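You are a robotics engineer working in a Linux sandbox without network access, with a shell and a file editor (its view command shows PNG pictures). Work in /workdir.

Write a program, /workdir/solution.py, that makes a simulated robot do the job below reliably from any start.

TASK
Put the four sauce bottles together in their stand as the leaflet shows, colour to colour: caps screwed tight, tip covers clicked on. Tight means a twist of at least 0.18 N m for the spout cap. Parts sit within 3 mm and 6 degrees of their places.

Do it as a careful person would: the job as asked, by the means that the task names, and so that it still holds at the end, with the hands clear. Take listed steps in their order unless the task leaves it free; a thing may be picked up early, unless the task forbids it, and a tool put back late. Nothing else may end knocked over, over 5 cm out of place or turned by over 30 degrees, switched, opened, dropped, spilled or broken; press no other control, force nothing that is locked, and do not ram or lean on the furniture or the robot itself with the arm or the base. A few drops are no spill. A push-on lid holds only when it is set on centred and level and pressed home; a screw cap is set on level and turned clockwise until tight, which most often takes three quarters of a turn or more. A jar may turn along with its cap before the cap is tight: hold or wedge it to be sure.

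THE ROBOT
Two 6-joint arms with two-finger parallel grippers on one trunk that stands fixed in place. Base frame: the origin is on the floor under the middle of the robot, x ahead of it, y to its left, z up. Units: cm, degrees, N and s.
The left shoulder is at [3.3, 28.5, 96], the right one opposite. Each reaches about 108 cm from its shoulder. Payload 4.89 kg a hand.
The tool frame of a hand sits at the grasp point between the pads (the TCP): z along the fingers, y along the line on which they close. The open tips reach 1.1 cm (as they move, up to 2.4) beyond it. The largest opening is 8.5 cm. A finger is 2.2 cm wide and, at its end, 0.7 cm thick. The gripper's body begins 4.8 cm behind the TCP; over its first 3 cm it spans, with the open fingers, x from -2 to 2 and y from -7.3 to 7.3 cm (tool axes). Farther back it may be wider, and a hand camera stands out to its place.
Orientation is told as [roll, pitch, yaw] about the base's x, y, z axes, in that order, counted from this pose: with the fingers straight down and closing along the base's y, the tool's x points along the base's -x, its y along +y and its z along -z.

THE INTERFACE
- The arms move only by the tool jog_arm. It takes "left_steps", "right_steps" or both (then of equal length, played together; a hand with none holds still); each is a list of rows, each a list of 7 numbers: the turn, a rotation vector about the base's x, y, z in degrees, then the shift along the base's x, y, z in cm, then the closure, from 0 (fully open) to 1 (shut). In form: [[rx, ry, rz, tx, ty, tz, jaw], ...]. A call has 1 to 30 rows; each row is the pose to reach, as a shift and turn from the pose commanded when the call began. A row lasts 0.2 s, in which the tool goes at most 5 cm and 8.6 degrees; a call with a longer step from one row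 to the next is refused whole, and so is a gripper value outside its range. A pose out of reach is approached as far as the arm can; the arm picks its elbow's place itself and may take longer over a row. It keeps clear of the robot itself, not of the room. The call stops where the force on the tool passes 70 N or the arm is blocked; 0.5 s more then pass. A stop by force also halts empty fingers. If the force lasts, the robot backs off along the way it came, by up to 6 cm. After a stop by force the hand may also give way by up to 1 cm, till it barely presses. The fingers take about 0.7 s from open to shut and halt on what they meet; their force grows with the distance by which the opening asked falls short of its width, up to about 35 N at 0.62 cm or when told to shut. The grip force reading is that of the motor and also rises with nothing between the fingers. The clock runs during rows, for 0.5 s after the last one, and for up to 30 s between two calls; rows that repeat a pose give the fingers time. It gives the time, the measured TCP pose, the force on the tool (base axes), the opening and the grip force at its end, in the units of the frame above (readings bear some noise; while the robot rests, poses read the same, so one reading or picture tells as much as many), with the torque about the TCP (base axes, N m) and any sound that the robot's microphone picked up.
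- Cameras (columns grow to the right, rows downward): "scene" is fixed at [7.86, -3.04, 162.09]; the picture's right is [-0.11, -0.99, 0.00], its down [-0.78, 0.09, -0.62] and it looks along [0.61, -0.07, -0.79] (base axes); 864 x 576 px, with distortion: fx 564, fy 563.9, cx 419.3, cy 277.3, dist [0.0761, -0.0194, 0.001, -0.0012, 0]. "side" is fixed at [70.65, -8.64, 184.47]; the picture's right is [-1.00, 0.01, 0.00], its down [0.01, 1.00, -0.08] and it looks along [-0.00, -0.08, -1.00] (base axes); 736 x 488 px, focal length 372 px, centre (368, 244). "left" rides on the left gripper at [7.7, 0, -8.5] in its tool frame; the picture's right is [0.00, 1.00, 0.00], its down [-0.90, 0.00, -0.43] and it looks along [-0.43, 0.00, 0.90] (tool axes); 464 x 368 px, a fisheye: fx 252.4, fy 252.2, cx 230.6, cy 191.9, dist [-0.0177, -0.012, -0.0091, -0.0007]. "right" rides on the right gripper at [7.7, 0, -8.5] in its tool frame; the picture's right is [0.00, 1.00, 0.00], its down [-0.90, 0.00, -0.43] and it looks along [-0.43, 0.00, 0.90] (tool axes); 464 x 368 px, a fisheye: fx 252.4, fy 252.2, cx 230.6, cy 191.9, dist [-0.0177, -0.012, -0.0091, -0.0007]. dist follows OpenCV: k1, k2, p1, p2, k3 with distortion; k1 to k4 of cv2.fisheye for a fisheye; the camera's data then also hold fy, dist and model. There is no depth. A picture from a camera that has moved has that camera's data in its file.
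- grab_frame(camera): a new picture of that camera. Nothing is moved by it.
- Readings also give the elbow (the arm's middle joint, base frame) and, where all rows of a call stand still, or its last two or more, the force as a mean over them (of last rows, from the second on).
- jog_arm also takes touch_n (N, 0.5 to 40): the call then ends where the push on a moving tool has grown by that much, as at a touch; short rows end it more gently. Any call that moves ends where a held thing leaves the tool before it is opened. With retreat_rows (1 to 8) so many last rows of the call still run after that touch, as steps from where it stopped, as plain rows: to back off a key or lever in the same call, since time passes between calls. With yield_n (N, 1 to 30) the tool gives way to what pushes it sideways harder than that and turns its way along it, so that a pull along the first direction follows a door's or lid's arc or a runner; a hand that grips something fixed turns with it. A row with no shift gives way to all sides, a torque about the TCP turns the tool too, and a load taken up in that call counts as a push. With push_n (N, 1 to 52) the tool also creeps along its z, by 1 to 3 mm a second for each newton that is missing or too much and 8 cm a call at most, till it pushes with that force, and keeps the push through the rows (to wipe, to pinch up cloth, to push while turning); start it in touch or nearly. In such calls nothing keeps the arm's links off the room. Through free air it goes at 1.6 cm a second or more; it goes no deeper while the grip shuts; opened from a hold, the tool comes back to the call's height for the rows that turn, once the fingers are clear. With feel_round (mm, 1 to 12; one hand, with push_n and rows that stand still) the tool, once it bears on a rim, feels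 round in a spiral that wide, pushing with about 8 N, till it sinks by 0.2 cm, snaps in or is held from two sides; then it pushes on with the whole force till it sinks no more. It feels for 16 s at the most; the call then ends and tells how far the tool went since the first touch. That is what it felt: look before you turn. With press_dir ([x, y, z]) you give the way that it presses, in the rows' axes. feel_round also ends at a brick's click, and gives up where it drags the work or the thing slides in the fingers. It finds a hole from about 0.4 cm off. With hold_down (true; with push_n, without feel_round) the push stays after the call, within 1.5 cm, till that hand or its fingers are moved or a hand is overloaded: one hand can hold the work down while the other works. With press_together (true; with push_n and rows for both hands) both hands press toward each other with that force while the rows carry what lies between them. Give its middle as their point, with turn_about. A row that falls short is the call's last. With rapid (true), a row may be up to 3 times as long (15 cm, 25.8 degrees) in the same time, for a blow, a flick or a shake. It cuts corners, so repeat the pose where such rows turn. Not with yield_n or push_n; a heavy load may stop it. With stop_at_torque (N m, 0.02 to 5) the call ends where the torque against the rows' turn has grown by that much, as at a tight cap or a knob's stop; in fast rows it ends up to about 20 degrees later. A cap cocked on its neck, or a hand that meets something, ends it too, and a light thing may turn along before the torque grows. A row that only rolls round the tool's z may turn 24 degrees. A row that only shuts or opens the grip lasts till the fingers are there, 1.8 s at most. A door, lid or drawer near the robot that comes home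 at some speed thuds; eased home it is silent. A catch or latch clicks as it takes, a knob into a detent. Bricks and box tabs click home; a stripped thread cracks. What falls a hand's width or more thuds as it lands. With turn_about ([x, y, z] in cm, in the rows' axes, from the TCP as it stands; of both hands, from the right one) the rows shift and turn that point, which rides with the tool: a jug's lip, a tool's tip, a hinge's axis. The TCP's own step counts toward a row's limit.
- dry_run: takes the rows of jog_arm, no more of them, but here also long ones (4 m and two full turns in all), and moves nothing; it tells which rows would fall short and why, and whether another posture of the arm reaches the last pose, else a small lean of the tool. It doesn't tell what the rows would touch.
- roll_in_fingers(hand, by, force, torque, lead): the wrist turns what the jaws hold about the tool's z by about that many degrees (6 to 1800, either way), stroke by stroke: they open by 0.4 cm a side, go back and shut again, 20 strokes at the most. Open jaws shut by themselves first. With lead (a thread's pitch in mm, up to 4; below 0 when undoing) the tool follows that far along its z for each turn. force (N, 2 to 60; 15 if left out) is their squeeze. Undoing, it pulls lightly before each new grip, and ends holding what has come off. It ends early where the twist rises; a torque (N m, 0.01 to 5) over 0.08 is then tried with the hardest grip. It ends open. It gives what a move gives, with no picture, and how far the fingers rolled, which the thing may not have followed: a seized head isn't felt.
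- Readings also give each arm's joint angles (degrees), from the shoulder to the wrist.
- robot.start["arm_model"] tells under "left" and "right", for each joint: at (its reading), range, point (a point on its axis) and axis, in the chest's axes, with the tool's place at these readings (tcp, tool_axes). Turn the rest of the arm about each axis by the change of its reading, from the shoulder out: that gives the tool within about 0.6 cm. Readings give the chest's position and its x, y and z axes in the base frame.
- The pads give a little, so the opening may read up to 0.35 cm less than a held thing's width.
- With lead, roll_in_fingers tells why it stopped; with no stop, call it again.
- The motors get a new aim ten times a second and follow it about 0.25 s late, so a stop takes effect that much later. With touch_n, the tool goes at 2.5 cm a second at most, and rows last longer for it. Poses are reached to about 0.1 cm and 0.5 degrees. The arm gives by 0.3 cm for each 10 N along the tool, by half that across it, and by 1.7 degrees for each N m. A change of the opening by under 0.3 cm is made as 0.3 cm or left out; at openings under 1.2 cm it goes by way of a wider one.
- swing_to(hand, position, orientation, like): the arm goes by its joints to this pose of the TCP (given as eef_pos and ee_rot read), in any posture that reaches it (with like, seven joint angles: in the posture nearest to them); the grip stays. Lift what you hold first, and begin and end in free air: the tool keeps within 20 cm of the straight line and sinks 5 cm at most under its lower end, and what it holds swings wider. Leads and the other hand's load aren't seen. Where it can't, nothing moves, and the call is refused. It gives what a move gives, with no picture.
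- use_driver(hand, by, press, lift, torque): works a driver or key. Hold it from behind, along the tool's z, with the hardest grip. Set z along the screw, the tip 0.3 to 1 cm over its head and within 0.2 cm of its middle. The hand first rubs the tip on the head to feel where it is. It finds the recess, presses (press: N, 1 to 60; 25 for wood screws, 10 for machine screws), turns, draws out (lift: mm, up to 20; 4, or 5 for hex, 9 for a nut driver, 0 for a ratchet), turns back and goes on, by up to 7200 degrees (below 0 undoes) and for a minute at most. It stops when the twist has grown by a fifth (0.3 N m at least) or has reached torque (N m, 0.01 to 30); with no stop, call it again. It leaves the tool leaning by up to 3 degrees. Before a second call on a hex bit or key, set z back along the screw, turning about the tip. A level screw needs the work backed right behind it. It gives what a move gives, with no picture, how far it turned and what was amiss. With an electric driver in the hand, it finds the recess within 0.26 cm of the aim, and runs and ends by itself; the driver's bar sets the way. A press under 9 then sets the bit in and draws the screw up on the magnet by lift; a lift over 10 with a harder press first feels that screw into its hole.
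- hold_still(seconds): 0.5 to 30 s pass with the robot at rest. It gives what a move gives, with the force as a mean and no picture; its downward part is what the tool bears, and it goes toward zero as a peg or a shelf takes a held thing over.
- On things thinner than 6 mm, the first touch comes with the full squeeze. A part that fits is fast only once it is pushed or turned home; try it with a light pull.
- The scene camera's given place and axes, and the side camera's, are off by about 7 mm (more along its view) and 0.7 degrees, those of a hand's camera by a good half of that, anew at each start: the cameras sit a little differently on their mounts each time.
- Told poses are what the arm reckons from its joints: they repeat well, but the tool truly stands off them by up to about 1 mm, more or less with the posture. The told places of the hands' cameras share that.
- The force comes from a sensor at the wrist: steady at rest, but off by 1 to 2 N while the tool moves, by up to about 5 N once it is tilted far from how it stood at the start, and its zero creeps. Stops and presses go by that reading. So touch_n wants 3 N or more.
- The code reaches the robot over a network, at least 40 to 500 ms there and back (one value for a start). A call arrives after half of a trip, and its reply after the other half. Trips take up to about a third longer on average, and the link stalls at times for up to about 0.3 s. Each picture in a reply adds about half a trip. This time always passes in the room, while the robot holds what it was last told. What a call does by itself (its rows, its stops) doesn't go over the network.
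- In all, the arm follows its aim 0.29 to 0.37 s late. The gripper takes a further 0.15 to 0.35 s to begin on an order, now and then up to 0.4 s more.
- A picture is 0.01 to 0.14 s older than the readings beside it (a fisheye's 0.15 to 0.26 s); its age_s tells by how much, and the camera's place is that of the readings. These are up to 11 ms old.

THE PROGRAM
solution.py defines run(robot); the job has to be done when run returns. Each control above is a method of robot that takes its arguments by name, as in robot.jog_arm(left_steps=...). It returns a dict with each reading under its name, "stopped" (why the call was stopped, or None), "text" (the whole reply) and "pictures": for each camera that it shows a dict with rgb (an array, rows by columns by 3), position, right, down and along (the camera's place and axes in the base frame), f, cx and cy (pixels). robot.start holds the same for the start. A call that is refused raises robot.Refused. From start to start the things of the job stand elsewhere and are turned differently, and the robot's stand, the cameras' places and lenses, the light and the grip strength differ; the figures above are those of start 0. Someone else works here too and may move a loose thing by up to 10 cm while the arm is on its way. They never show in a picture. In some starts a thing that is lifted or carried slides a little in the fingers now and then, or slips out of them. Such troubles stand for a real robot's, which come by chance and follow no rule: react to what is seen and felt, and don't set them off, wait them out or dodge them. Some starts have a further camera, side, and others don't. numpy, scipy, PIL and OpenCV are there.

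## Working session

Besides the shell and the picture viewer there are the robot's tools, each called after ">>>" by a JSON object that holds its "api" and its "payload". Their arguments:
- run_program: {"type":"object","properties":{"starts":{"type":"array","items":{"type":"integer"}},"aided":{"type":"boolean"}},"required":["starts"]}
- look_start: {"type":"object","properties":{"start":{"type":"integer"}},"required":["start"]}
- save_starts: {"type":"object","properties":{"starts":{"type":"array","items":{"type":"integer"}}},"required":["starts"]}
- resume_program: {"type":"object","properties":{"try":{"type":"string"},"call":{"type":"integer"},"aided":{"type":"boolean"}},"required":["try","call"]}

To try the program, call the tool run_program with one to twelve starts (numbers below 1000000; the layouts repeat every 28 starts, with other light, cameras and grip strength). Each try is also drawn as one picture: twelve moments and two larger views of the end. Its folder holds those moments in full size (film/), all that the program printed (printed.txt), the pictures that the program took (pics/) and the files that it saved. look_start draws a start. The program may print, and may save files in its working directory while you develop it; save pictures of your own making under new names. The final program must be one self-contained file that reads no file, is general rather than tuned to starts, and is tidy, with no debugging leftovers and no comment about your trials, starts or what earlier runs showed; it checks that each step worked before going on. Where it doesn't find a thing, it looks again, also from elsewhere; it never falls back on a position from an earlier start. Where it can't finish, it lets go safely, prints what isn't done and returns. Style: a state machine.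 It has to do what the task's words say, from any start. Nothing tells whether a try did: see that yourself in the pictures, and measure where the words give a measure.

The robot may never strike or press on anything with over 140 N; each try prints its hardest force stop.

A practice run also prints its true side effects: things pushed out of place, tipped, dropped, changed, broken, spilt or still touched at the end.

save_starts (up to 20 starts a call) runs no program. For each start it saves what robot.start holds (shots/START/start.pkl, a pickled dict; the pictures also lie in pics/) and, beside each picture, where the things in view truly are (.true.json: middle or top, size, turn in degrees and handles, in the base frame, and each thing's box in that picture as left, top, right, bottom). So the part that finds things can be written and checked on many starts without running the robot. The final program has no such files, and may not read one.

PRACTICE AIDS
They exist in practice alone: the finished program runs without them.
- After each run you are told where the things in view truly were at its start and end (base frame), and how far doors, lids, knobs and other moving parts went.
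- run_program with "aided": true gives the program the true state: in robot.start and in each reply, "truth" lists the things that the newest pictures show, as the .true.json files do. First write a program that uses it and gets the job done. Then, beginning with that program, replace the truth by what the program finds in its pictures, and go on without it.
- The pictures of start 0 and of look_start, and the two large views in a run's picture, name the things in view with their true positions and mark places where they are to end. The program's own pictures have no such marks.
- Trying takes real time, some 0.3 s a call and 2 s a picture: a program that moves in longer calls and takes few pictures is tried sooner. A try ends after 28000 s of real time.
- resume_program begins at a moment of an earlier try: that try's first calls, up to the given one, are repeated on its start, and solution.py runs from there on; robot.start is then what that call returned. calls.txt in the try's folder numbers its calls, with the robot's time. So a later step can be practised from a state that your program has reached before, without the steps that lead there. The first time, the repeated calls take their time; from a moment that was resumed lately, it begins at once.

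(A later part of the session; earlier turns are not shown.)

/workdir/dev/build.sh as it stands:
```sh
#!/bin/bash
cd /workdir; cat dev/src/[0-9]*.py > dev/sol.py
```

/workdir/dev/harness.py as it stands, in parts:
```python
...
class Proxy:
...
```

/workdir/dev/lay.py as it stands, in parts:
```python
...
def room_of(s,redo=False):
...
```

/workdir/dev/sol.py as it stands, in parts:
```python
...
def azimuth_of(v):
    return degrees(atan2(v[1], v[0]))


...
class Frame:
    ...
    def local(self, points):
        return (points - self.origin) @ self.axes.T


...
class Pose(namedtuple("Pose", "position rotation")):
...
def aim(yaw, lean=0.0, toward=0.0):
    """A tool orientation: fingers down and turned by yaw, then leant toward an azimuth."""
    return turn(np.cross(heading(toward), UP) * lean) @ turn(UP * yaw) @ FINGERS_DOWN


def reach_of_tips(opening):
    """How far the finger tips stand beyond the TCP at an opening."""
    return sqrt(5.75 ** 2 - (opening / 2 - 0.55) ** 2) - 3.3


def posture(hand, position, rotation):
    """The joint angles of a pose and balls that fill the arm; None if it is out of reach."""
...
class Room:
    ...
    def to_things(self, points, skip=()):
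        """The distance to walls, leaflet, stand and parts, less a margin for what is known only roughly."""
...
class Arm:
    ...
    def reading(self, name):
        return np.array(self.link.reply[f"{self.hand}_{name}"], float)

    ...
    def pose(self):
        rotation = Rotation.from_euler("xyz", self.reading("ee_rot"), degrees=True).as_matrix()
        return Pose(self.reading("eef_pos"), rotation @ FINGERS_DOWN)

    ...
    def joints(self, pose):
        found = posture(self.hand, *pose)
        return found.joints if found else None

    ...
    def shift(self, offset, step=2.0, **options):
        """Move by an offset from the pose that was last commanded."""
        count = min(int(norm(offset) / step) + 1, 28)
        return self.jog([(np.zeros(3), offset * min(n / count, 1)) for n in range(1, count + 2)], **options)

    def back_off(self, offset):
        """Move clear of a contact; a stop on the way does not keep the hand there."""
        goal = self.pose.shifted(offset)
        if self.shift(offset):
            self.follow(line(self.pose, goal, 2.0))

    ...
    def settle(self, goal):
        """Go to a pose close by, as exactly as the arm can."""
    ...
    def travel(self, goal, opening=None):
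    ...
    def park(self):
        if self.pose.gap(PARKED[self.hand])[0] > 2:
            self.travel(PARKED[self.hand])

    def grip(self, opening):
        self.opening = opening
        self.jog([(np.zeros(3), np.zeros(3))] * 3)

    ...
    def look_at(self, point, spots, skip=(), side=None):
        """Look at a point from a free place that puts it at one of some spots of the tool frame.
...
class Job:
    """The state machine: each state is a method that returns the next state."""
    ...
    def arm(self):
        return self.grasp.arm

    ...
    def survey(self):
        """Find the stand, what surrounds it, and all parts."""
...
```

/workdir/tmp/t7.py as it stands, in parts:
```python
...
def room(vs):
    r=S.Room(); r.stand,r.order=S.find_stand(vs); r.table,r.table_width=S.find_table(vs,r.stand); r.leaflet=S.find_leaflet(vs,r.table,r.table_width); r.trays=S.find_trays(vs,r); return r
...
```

View /workdir/tmp/a.png

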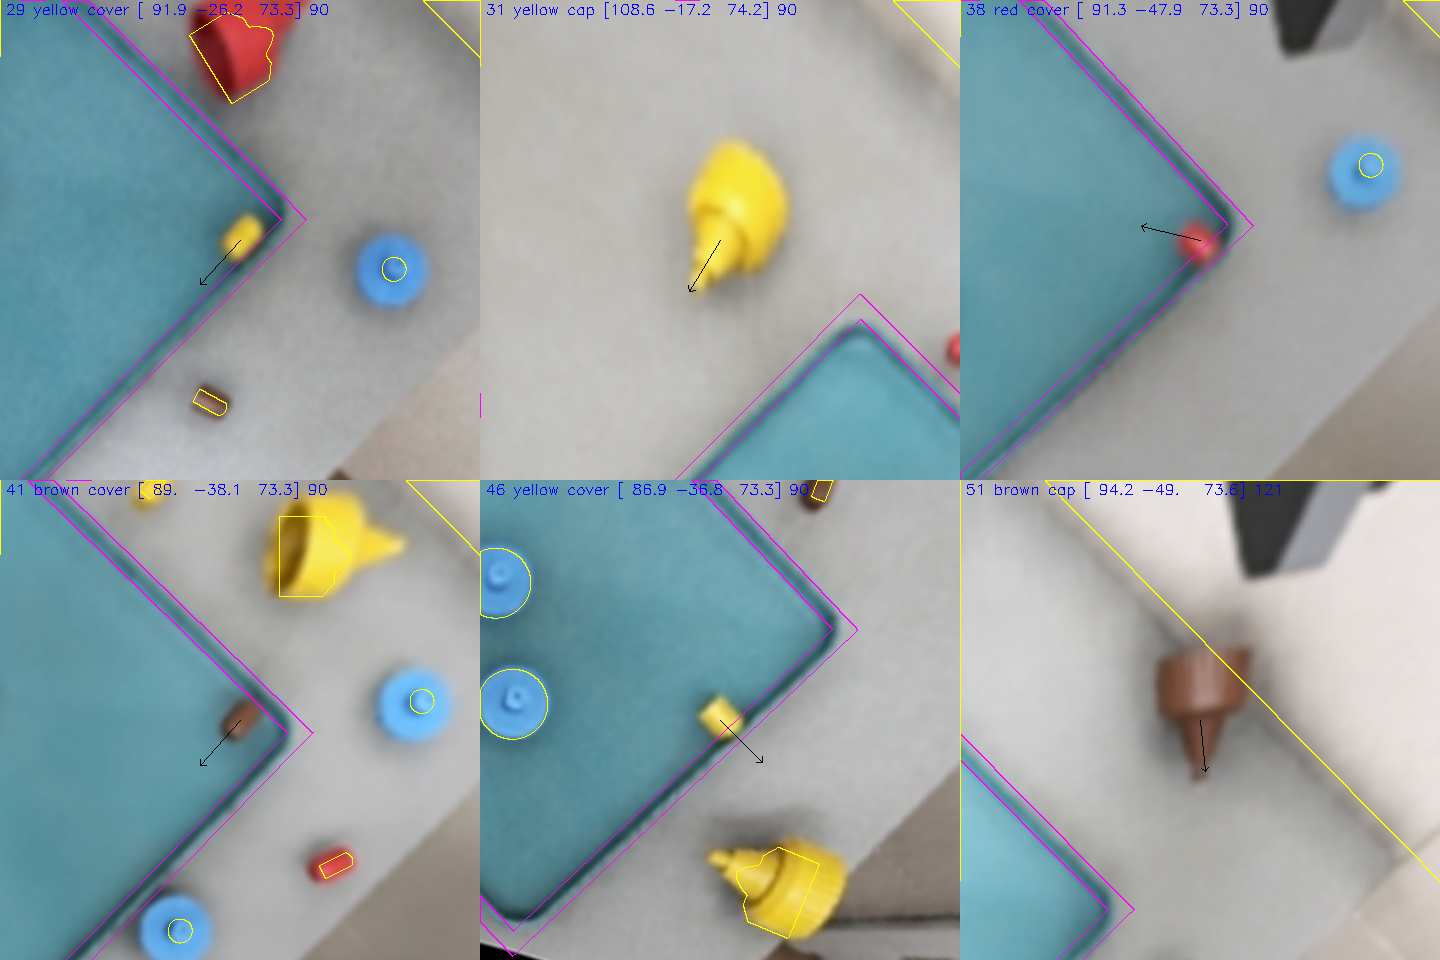

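```bash
cd /workdir; dev/build.sh; cat > solution.py <<'E'
import sys; sys.path.insert(0,'/workdir/dev')
import harness, sol as S, numpy as np
def run(robot):
    P=harness.Proxy(robot); P.most=200; P.secs=600; job=S.Job(P); P.job=job
    job.survey(); room=job.room; arm=job.arms[0]; arm.other.park()
    frame,half=max(room.trays,key=lambda t:room.table.local(t[0].origin)[0]); print(frame.origin,frame.yaw,half)
    # the sides that face front and left
    for way in (-room.table.v,-room.table.u):
        l=frame.axes@way; k=int(abs(l[1])>abs(l[0])); out=frame.axes[k]*np.sign(l[k]); side=frame.axes[1-k]
        spots=[frame.origin+out*half[k]+side*a for a in np.arange(-6,7,1.)]
        e=max(spots,key=lambda p:room.to_things(p[None]+S.UP*2)[0]); print('edge',e,'free',room.to_things(e[None]+S.UP*2))
        arm.look_at(e,S.CLOSE_LOOK,side=side)
        R=min((S.aim(S.azimuth_of(out)+a) for a in (90,-90)),key=lambda R:abs(S.posture('right',e+S.UP*6,R).joints[5]))
        tip=S.reach_of_tips(0.0)
        arm.travel(S.Pose(e-out*2.2+S.UP*(tip+3),R),0.0)
        for d in (-2.4,-1.9,-1.6,-1.3,-1.0,-0.4,0.1,0.4,0.7,1.0):
            arm.settle(S.Pose(e+out*d+S.UP*(tip+2.4),R))
            arm.shift(-S.UP*2.8,step=0.15,touch_n=4)
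            print('%.1f  at %.2f  z %.2f'%(d,(arm.pose.position-e)@out,arm.pose.position[2]-tip),arm.reading('wrist_force'))
            arm.back_off(S.UP*(74.4+tip-arm.pose.position[2]))
        arm.back_off(S.UP*5); arm.grip(6.0)
E
```

```text
(no output)
```

>>> {"api": "run_program", "payload": {"starts": [53]}}

```text
start 53: the program ran to its end; ended at 203 s after 97 calls; force stops 0; side effects: none; picture: runs/033_start53/film.png
truly, at the start (base frame, cm): bottle stand middle [73.0, -7.0, 74.4], turned -45.0 degrees; chocolate bottle middle [54.0, 17.7, 79.1], turned -45.0 degrees; neck seal middle [45.1, 16.0, 73.6], turned -45.0 degrees; drip valve middle [74.0, -33.5, 73.0], turned -96.0 degrees; caramel bottle middle [71.4, 12.3, 78.5], turned 46.0 degrees; neck seal middle [51.5, 9.6, 73.6], turned -45.0 degrees; drip valve middle [93.5, -27.5, 73.6], turned -45.0 degrees; berry bottle middle [62.4, -16.1, 78.5], turned -119.0 degrees; neck seal middle [43.7, 8.2, 73.6], turned -45.0 degrees; drip valve middle [107.7, -38.8, 73.0], turned -144.0 degrees; mint bottle middle [70.6, 33.5, 78.5], turned -133.0 degrees; neck seal middle [50.8, 1.8, 73.6], turned -45.0 degrees; drip valve middle [93.9, -34.2, 73.6], turned -45.0 degrees; spout cap middle [88.1, -49.6, 73.7], turned -91.0 degrees; tip cover middle [71.6, -19.6, 72.7], turned -166.0 degrees; spout cap middle [101.6, -46.0, 74.2], turned 12.0 degrees
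truly, at the end (base frame, cm): bottle stand middle [73.0, -7.0, 74.4], turned -45.0 degrees; chocolate bottle middle [54.0, 17.7, 79.1], turned -45.0 degrees; neck seal middle [45.1, 16.0, 73.6], turned -45.0 degrees; drip valve middle [74.0, -33.5, 73.0], turned -96.0 degrees; caramel bottle middle [71.4, 12.3, 78.5], turned 46.0 degrees; neck seal middle [51.5, 9.6, 73.6], turned -45.0 degrees; drip valve middle [93.5, -27.5, 73.6], turned -45.0 degrees; berry bottle middle [62.4, -16.1, 78.5], turned -119.0 degrees; neck seal middle [43.7, 8.2, 73.6], turned -45.0 degrees; drip valve middle [107.7, -38.8, 73.0], turned -144.0 degrees; mint bottle middle [70.6, 33.5, 78.5], turned -133.0 degrees; neck seal middle [50.8, 1.8, 73.6], turned -45.0 degrees; drip valve middle [93.9, -34.2, 73.6], turned -45.0 degrees; spout cap middle [88.1, -49.6, 73.7], turned -91.0 degrees; tip cover middle [71.6, -19.6, 72.7], turned -166.0 degrees; spout cap middle [101.6, -46.0, 74.2], turned 12.0 degrees
[ 94.21 -26.57  72.  ] 45.02880691145334 [15.1 11.7]
edge [ 84.24 -37.96  72.  ] free [17.88]
-2.4  at -2.43  z 72.53 [-0.2  0.4  1. ]
-1.9  at -1.92  z 72.53 [-0.2 -0.2  1.4]
-1.6  at -1.59  z 72.53 [ 0.2 -0.1  0.4]
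-1.3  at -1.29  z 72.85 [-0.7  0.2  1.2]
-1.0  at -1.03  z 72.85 [-0.2  0.5  0.7]
-0.4  at -0.46  z 73.44 [-0.8  0.3  1.4]
0.1  at 0.14  z 73.44 [-0.4  0.2  1.9]
0.4  at 0.49  z 73.39 [-0.5  0.2  1.2]
0.7  at 0.69  z 72.87 [-1.2 -0.1  0.8]
1.0  at 0.97  z 72.84 [-0.8  0.1  1.3]
edge [ 90.17 -14.05  72.  ] free [3.43]
-2.4  at -2.42  z 72.52 [-0.3  0.2  0.7]
-1.9  at -1.90  z 72.51 [-0.5  0.2  0.9]
-1.6  at -1.61  z 72.84 [-0.6  0.4  1.2]
-1.3  at -1.35  z 72.87 [-0.6  0.4  1.2]
-1.0  at -0.96  z 73.43 [-0.3  0.2  2. ]
-0.4  at -0.39  z 73.41 [-0.3  0.1  0.8]
0.1  at 0.14  z 73.28 [-0.5 -0.3  1.8]
0.4  at 0.39  z 72.86 [-0.8 -0.3  1.1]
0.7  at 0.75  z 72.53 [-1.2  0.4  0.6]
1.0  at 1.01  z 71.93 [-0.2 -0.2  1. ]
```

```bash
cd /workdir; grep -l "push_n" runs/0[012]*/solution.py; for r in 012 013 014 015 016; do echo "== $r"; tail -n 22 runs/$r*/solution.py | cut -c1-200; tail -n 16 runs/$r*/printed.txt | cut -c1-170; done 2>/dev/null | head -150; cd dev; python - <<'E'
from lay import *
H=np.array([sorted(h) for s in range(28,56) for f,h in room_of(s)[0].trays]); print(np.percentile(H,[0,10,50,90,100],axis=0))
E
```

```text
runs/016_start0/solution.py
runs/017_start0/solution.py
runs/018_start0/solution.py
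runs/019_start0/solution.py
== 012
import sys; sys.path.insert(0,'/workdir/dev')
from probe import *
N=[np.array(x) for x in ([58.92,1.1,86],[63.92,-3.85,86],[69.0,-8.85,86],[73.97,-13.97,86])]
def run(robot):
    a=A(robot); R=Ry(-45)
    for i in range(4):
        n=N[i]+Z*2.28
        a.mv('left',n+Z*6,R,jaw=J(3.7)); a.mv('left',n+Z*0.8,R)
        if i==0:
            for k in range(16):
                a.last=robot.jog_arm(left_steps=[[0,0,0,0,0,-0.2,J(3.7)]]*3); L=a.last
                print(round(L['left_eef_pos'][2]-2.28,2),L['left_wrist_force'],L['text'].split('\n')[-1] if 'sound' in L['text'] or 'click' in L['text'] else '')
                if L['left_wrist_force'][2]>40: break
        else:
            for f in (4,10,25):
                a.mv('left',n-Z*2.2,R,touch_n=f,quiet=False)
        a.shot('left','pushed'); a.mv('left',n+Z*2,R); a.shot('left','after')
        a.mv('left',n+Z*6,R)
    a.mv('left',PARK['left'],R0)
84.99 [-0.4, 0.2, 8.0] 
84.77 [0.2, -0.8, 8.0] 
84.68 [0.2, -0.4, 9.9] 
84.66 [0.6, -1.1, 10.1] 
84.39 [-0.5, -0.6, 12.4] 
84.32 [-1.3, -0.5, 15.5] 
[63.92 -3.85 86.08] left [63.97, -3.87, 88.3] [0.0, 0.1, -45.0] F [-0.6, -0.9, 0.0] T [0.14, -0.06, -0.02] open 3.68 0.0 stopped in row 1 (left hand): the force on the to
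[63.92 -3.85 86.08] left [63.95, -3.81, 86.93] [-0.3, -0.3, -45.0] F [0.4, -0.4, 1.0] T [0.08, 0.05, -0.03] open 3.68 0.4 stopped in row 1 (left hand): the force on the t
[63.92 -3.85 86.08] left [63.95, -3.85, 86.72] [0.1, -0.1, -45.0] F [-0.2, -0.6, 11.7] T [0.15, 0.12, 0.01] open 3.71 1.2 None 208.7 []
[69.   -8.85 86.08] left [69.07, -8.82, 88.31] [0.2, -0.1, -45.0] F [-0.1, -0.9, 0.6] T [0.11, -0.01, 0.0] open 3.68 0.0 stopped in row 1 (left hand): the force on the to
[69.   -8.85 86.08] left [69.05, -8.87, 88.14] [-0.5, 0.0, -45.0] F [0.5, -0.6, 0.2] T [0.06, 0.1, -0.01] open 3.68 0.1 stopped in row 1 (left hand): the force on the too
[69.   -8.85 86.08] left [69.04, -8.89, 86.95] [0.2, -0.5, -45.0] F [-0.8, -0.9, 14.0] T [0.1, 0.02, 0.0] open 3.71 1.5 None 217.5 []
[ 73.97 -13.97  86.08] left [73.97, -13.94, 87.31] [-0.3, -0.1, -45.0] F [-0.7, -0.6, 0.7] T [-0.01, -0.03, 0.0] open 3.71 1.1 stopped in row 1 (left hand): the force on 
[ 73.97 -13.97  86.08] left [74.01, -14.03, 87.3] [0.2, -0.7, -45.0] F [-0.5, -0.2, 1.0] T [-0.04, -0.01, -0.01] open 3.71 1.0 stopped in row 1 (left hand): the force on 
[ 73.97 -13.97  86.08] left [73.99, -13.98, 87.11] [-0.3, -0.3, -45.1] F [-0.9, -1.1, 19.3] T [-0.25, 0.18, -0.03] open 3.92 6.5 None 226.4 []
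[ 73.97 -13.97  90.28] left [73.95, -13.86, 89.12] [0.1, 0.8, -44.6] F [0.6, -0.2, -0.7] T [0.03, 0.09, -0.01] open 3.68 0.0 stopped in row 1 (left hand): the held thing 
== 013
import sys; sys.path.insert(0,'/workdir/dev')
from probe import *
def run(robot):
    a=A(robot); R=Ry(45); h='right'
    VV=np.array([[62.1,-25.6,72],[86.5,-27.5,72.6],[76.3,-43,72]])
    for i,err in enumerate((0*U,0.15*U,0.3*V)):
        g=VV[i]+Z*(1.05+2.45)
        a.mv(h,g*[1,1,0]+Z*95,R,jaw=J(3)); a.mv(h,g,R); a.grip(h,1); a.mv(h,g*[1,1,0]+Z*95,R)
        n=N[i]+err+Z*3.5
        a.mv(h,n+Z*5,R); a.mv(h,n+Z*0.3,R); a.shot(h,'above')
        press(a,h,0.2,12,15)
        a.shot(h,'down')
        a.grip(h,J(3)); a.mv(h,n+Z*2,R); a.shot(h,'after')
        a.mv(h,n+Z*6,R)
   [64.14, -4.0, 88.17] [-1.8, 0.8, 17.9] []
grip 0.648 right [64.16, -3.96, 88.59] [-0.2, -0.2, 45.0] F [-0.1, 0.5, -0.3] T [-0.07, -0.01, 0.01] open 2.96 0.0 None 291.7 []
grip 1.000 right [76.31, -42.97, 75.46] [-0.2, -0.2, 45.0] F [-0.2, 0.8, 0.8] T [-0.13, -0.03, 0.0] open 1.19 34.7 None 300.2 []
   [69.21, -8.69, 89.63] [-0.3, 0.4, 0.3] []
   [69.18, -8.67, 89.46] [-0.3, 0.5, 0.2] []
   [69.2, -8.67, 89.24] [-0.5, 0.9, -0.1] []
   [69.2, -8.68, 89.05] [-0.3, 0.5, -0.1] []
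   [69.2, -8.67, 88.84] [0.0, 0.6, 0.0] []
   [69.21, -8.7, 88.76] [-0.5, 0.1, 2.6] []
   [69.22, -8.69, 88.76] [-1.1, 0.0, 6.0] []
   [69.26, -8.68, 88.64] [-1.2, 0.0, 8.6] []
   [69.21, -8.67, 88.52] [-0.8, 0.0, 10.2] []
   [69.26, -8.69, 88.34] [-1.2, -0.5, 10.9] []
   [69.22, -8.68, 88.33] [-0.8, -0.7, 13.1] []
   [69.22, -8.66, 88.22] [-1.1, -0.4, 15.2] []
grip 0.648 right [69.23, -8.68, 88.58] [-0.1, 0.0, 45.0] F [-0.1, 0.6, 2.0] T [-0.05, 0.03, 0.02] open 3.04 0.3 None 321.6 []
== 014
import sys; sys.path.insert(0,'/workdir/dev')
from probe import *
def run(robot):
    a=A(robot); R=Ry(45); h='right'; a.jaw[h]=J(3)
    g=np.array([96.0,-26.4,72.6+3.0])
    a.mv(h,[80,-25,95],R,jaw=J(6.5)); a.mv(h,g+Z*6,R); a.mv(h,g,R); a.grip(h,1); a.mv(h,g+Z*6,R); a.mv(h,[85,-22,95],R)
    n=np.array([64.1,-3.93,86+3.0])
    a.mv(h,n+Z*6,R); a.mv(h,n+Z*1,R); a.shot(h,'above')
    l='left'
    a.mv(l,*a.campose(n-Z*4,17,-V*0.2+U*0.5+V*0.9-Z*0.75,-Z)) if 0 else None
    press(a,h,0.2,20,8)
    a.shot(h,'down')
    for k in range(12):
        a.last=robot.jog_arm(right_steps=[[0,0,-5*i,0,0,0,1] for i in (1,2,3)]+[[0,0,-15,0,0,0,1]]); a.say(h); print(extra(a.last))
    a.shot(h,'turned')
 right [64.18, -3.93, 88.57] [0.0, -0.2, -29.6] F [-1.1, 0.5, 8.9] T [-0.11, 0.05, 0.02] open 4.47 34.4 None 353.9 []
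[]
 right [64.19, -3.93, 88.55] [0.0, -0.2, -44.7] F [-0.7, 0.6, 8.8] T [-0.09, 0.11, 0.03] open 4.47 34.5 None 355.4 []
[]
 right [64.19, -3.93, 88.54] [0.0, -0.2, -59.6] F [-1.3, 0.3, 8.9] T [-0.06, 0.03, 0.03] open 4.47 34.5 None 356.9 []
[]
 right [64.19, -3.96, 88.53] [0.0, -0.1, -74.6] F [-1.0, 1.1, 9.1] T [-0.04, 0.07, 0.02] open 4.47 35.2 None 358.4 []
[]
 right [64.2, -3.92, 88.51] [-0.1, -0.2, -89.7] F [-0.9, 0.6, 9.1] T [-0.18, 0.11, 0.03] open 4.47 34.8 None 359.9 []
[]
 right [64.18, -3.92, 88.5] [0.0, -0.2, -104.7] F [-0.6, 0.3, 7.5] T [-0.12, 0.07, 0.03] open 4.47 34.7 None 361.4 []
[]
 right [64.19, -3.94, 88.5] [0.0, -0.1, -119.7] F [-0.6, 0.2, 7.0] T [-0.08, 0.06, 0.03] open 4.47 34.8 None 362.9 []
[]
 right [64.19, -3.97, 88.49] [-0.1, -0.1, -134.6] F [-0.2, 1.5, 7.2] T [-0.1, 0.09, 0.04] open 4.47 35.0 None 364.4 []
[]
== 015
import sys; sys.path.insert(0,'/workdir/dev')
from probe import *
def run(robot):
    a=A(robot); R=Ry(45); h='right'; a.jaw[h]=1
    for k in range(6):
        a.last=robot.roll_in_fingers(hand=h,by=180,force=30,torque=0.25,lead=3); a.say(h); print(extra(a.last))
        a.shot(h,'turned')
 right [64.18, -3.95, 88.47] [0.1, 0.1, 45.5] F [0.0, 0.1, -0.3] T [-0.02, 0.01, 0.01] open 6.73 0.0 None 392.7 ['fingers rolled:180.0', 'strokes:3']
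['fingers rolled: 180.0', 'strokes: 3']
 right [64.2, -3.9, 88.45] [-0.1, 0.4, 45.6] F [0.4, 0.2, -0.4] T [-0.06, 0.06, 0.03] open 6.73 0.0 None 412.5 ['fingers rolled:180.0', 'strokes:3']
['fingers rolled: 180.0', 'strokes: 3']
 right [64.16, -3.82, 88.44] [-0.4, 0.4, 45.6] F [0.4, 0.5, -0.1] T [-0.09, 0.05, 0.03] open 6.73 0.2 None 432.0 ['fingers rolled:180.0', 'strokes:3']
['fingers rolled: 180.0', 'strokes: 3']
 right [64.13, -3.79, 88.48] [-0.5, 0.9, 45.3] F [0.0, 0.5, -0.4] T [-0.11, -0.01, 0.02] open 6.73 0.2 None 451.5 ['fingers rolled:180.0', 'strokes:3']
['fingers rolled: 180.0', 'strokes: 3']
 right [64.01, -3.68, 88.48] [-0.8, 0.9, 45.8] F [-0.2, 0.0, -0.1] T [-0.02, -0.02, 0.03] open 6.73 0.1 None 471.3 ['fingers rolled:180.0', 'strokes:3']
['fingers rolled: 180.0', 'strokes: 3']
 right [63.97, -3.71, 88.53] [-0.5, 1.2, 45.4] F [-0.1, 0.3, -0.3] T [-0.09, 0.0, 0.01] open 6.73 0.2 None 490.5 ['fingers rolled:180.0', 'strokes:3']
['fingers rolled: 180.0', 'strokes: 3']
== 016
import sys; sys.path.insert(0,'/workdir/dev')
from probe import *
def run(robot):
    a=A(robot); h='right'; a.jaw[h]=1
    a.grip(h,J(6)); 
    n=np.array([64.1,-3.93,88.48])
    a.mv(h,n,Ry(90)); a.grip(h,1)
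    for push in (10,20,30,40):
        for k in range(4):
            a.last=robot.jog_arm(right_steps=[[0,0,-3*i,0,0,0,1] for i in (0,1,2,3,4,5)],push_n=push,stop_at_torque=0.35); a.say(h,str(push)); print(extra(a.last))
    a.shot(h,'turned')
30 right [64.22, -3.87, 87.2] [0.3, 0.1, -44.7] F [-1.3, -1.1, 21.5] T [-0.26, 0.15, 0.04] open 4.44 33.4 None 393.2 []
[]
30 right [64.2, -3.91, 87.12] [0.4, -0.1, -59.7] F [-2.5, -1.1, 30.1] T [-0.18, 0.13, 0.05] open 4.44 33.3 None 395.1 []
[]
30 right [64.18, -3.88, 87.05] [0.3, 0.0, -74.6] F [-2.7, -0.9, 30.0] T [-0.07, 0.19, 0.05] open 4.44 33.5 None 397.0 []
[]
30 right [64.15, -3.9, 86.98] [0.5, 0.2, -89.9] F [-2.4, -1.3, 28.9] T [-0.12, 0.31, 0.07] open 4.44 33.5 None 398.9 []
[]
40 right [64.2, -3.8, 86.18] [0.6, 0.5, -104.5] F [-4.7, -0.9, 37.6] T [-0.15, 0.15, 0.17] open 4.44 34.0 None 401.6 []
[]
40 right [64.18, -3.83, 85.99] [0.6, 0.5, -119.3] F [-3.4, 0.4, 37.5] T [-0.07, 0.2, 0.18] open 4.47 34.0 None 404.3 []
[]
40 right [64.28, -3.8, 86.33] [0.5, 0.8, -125.8] F [-2.6, -0.5, 10.2] T [-0.02, 0.2, 0.01] open 4.52 34.5 stopped in row 4 (right hand): the torque grew by the amount ask
['stopped in row 4 (right hand): the torque grew by the amount asked; the commanded pose is now the measured one']
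40 right [64.38, -3.79, 86.37] [0.8, 1.2, -130.4] F [-0.9, -1.0, 7.1] T [-0.17, 0.09, -0.03] open 4.52 34.4 stopped in row 5 (right hand): the torque grew by the amount a
['stopped in row 5 (right hand): the torque grew by the amount asked; the commanded pose is now the measured one']
[[11.4  14.9 ]
 [11.5  14.94]
 [11.6  15.  ]
 [11.8  15.12]
 [11.87 15.2 ]]
```

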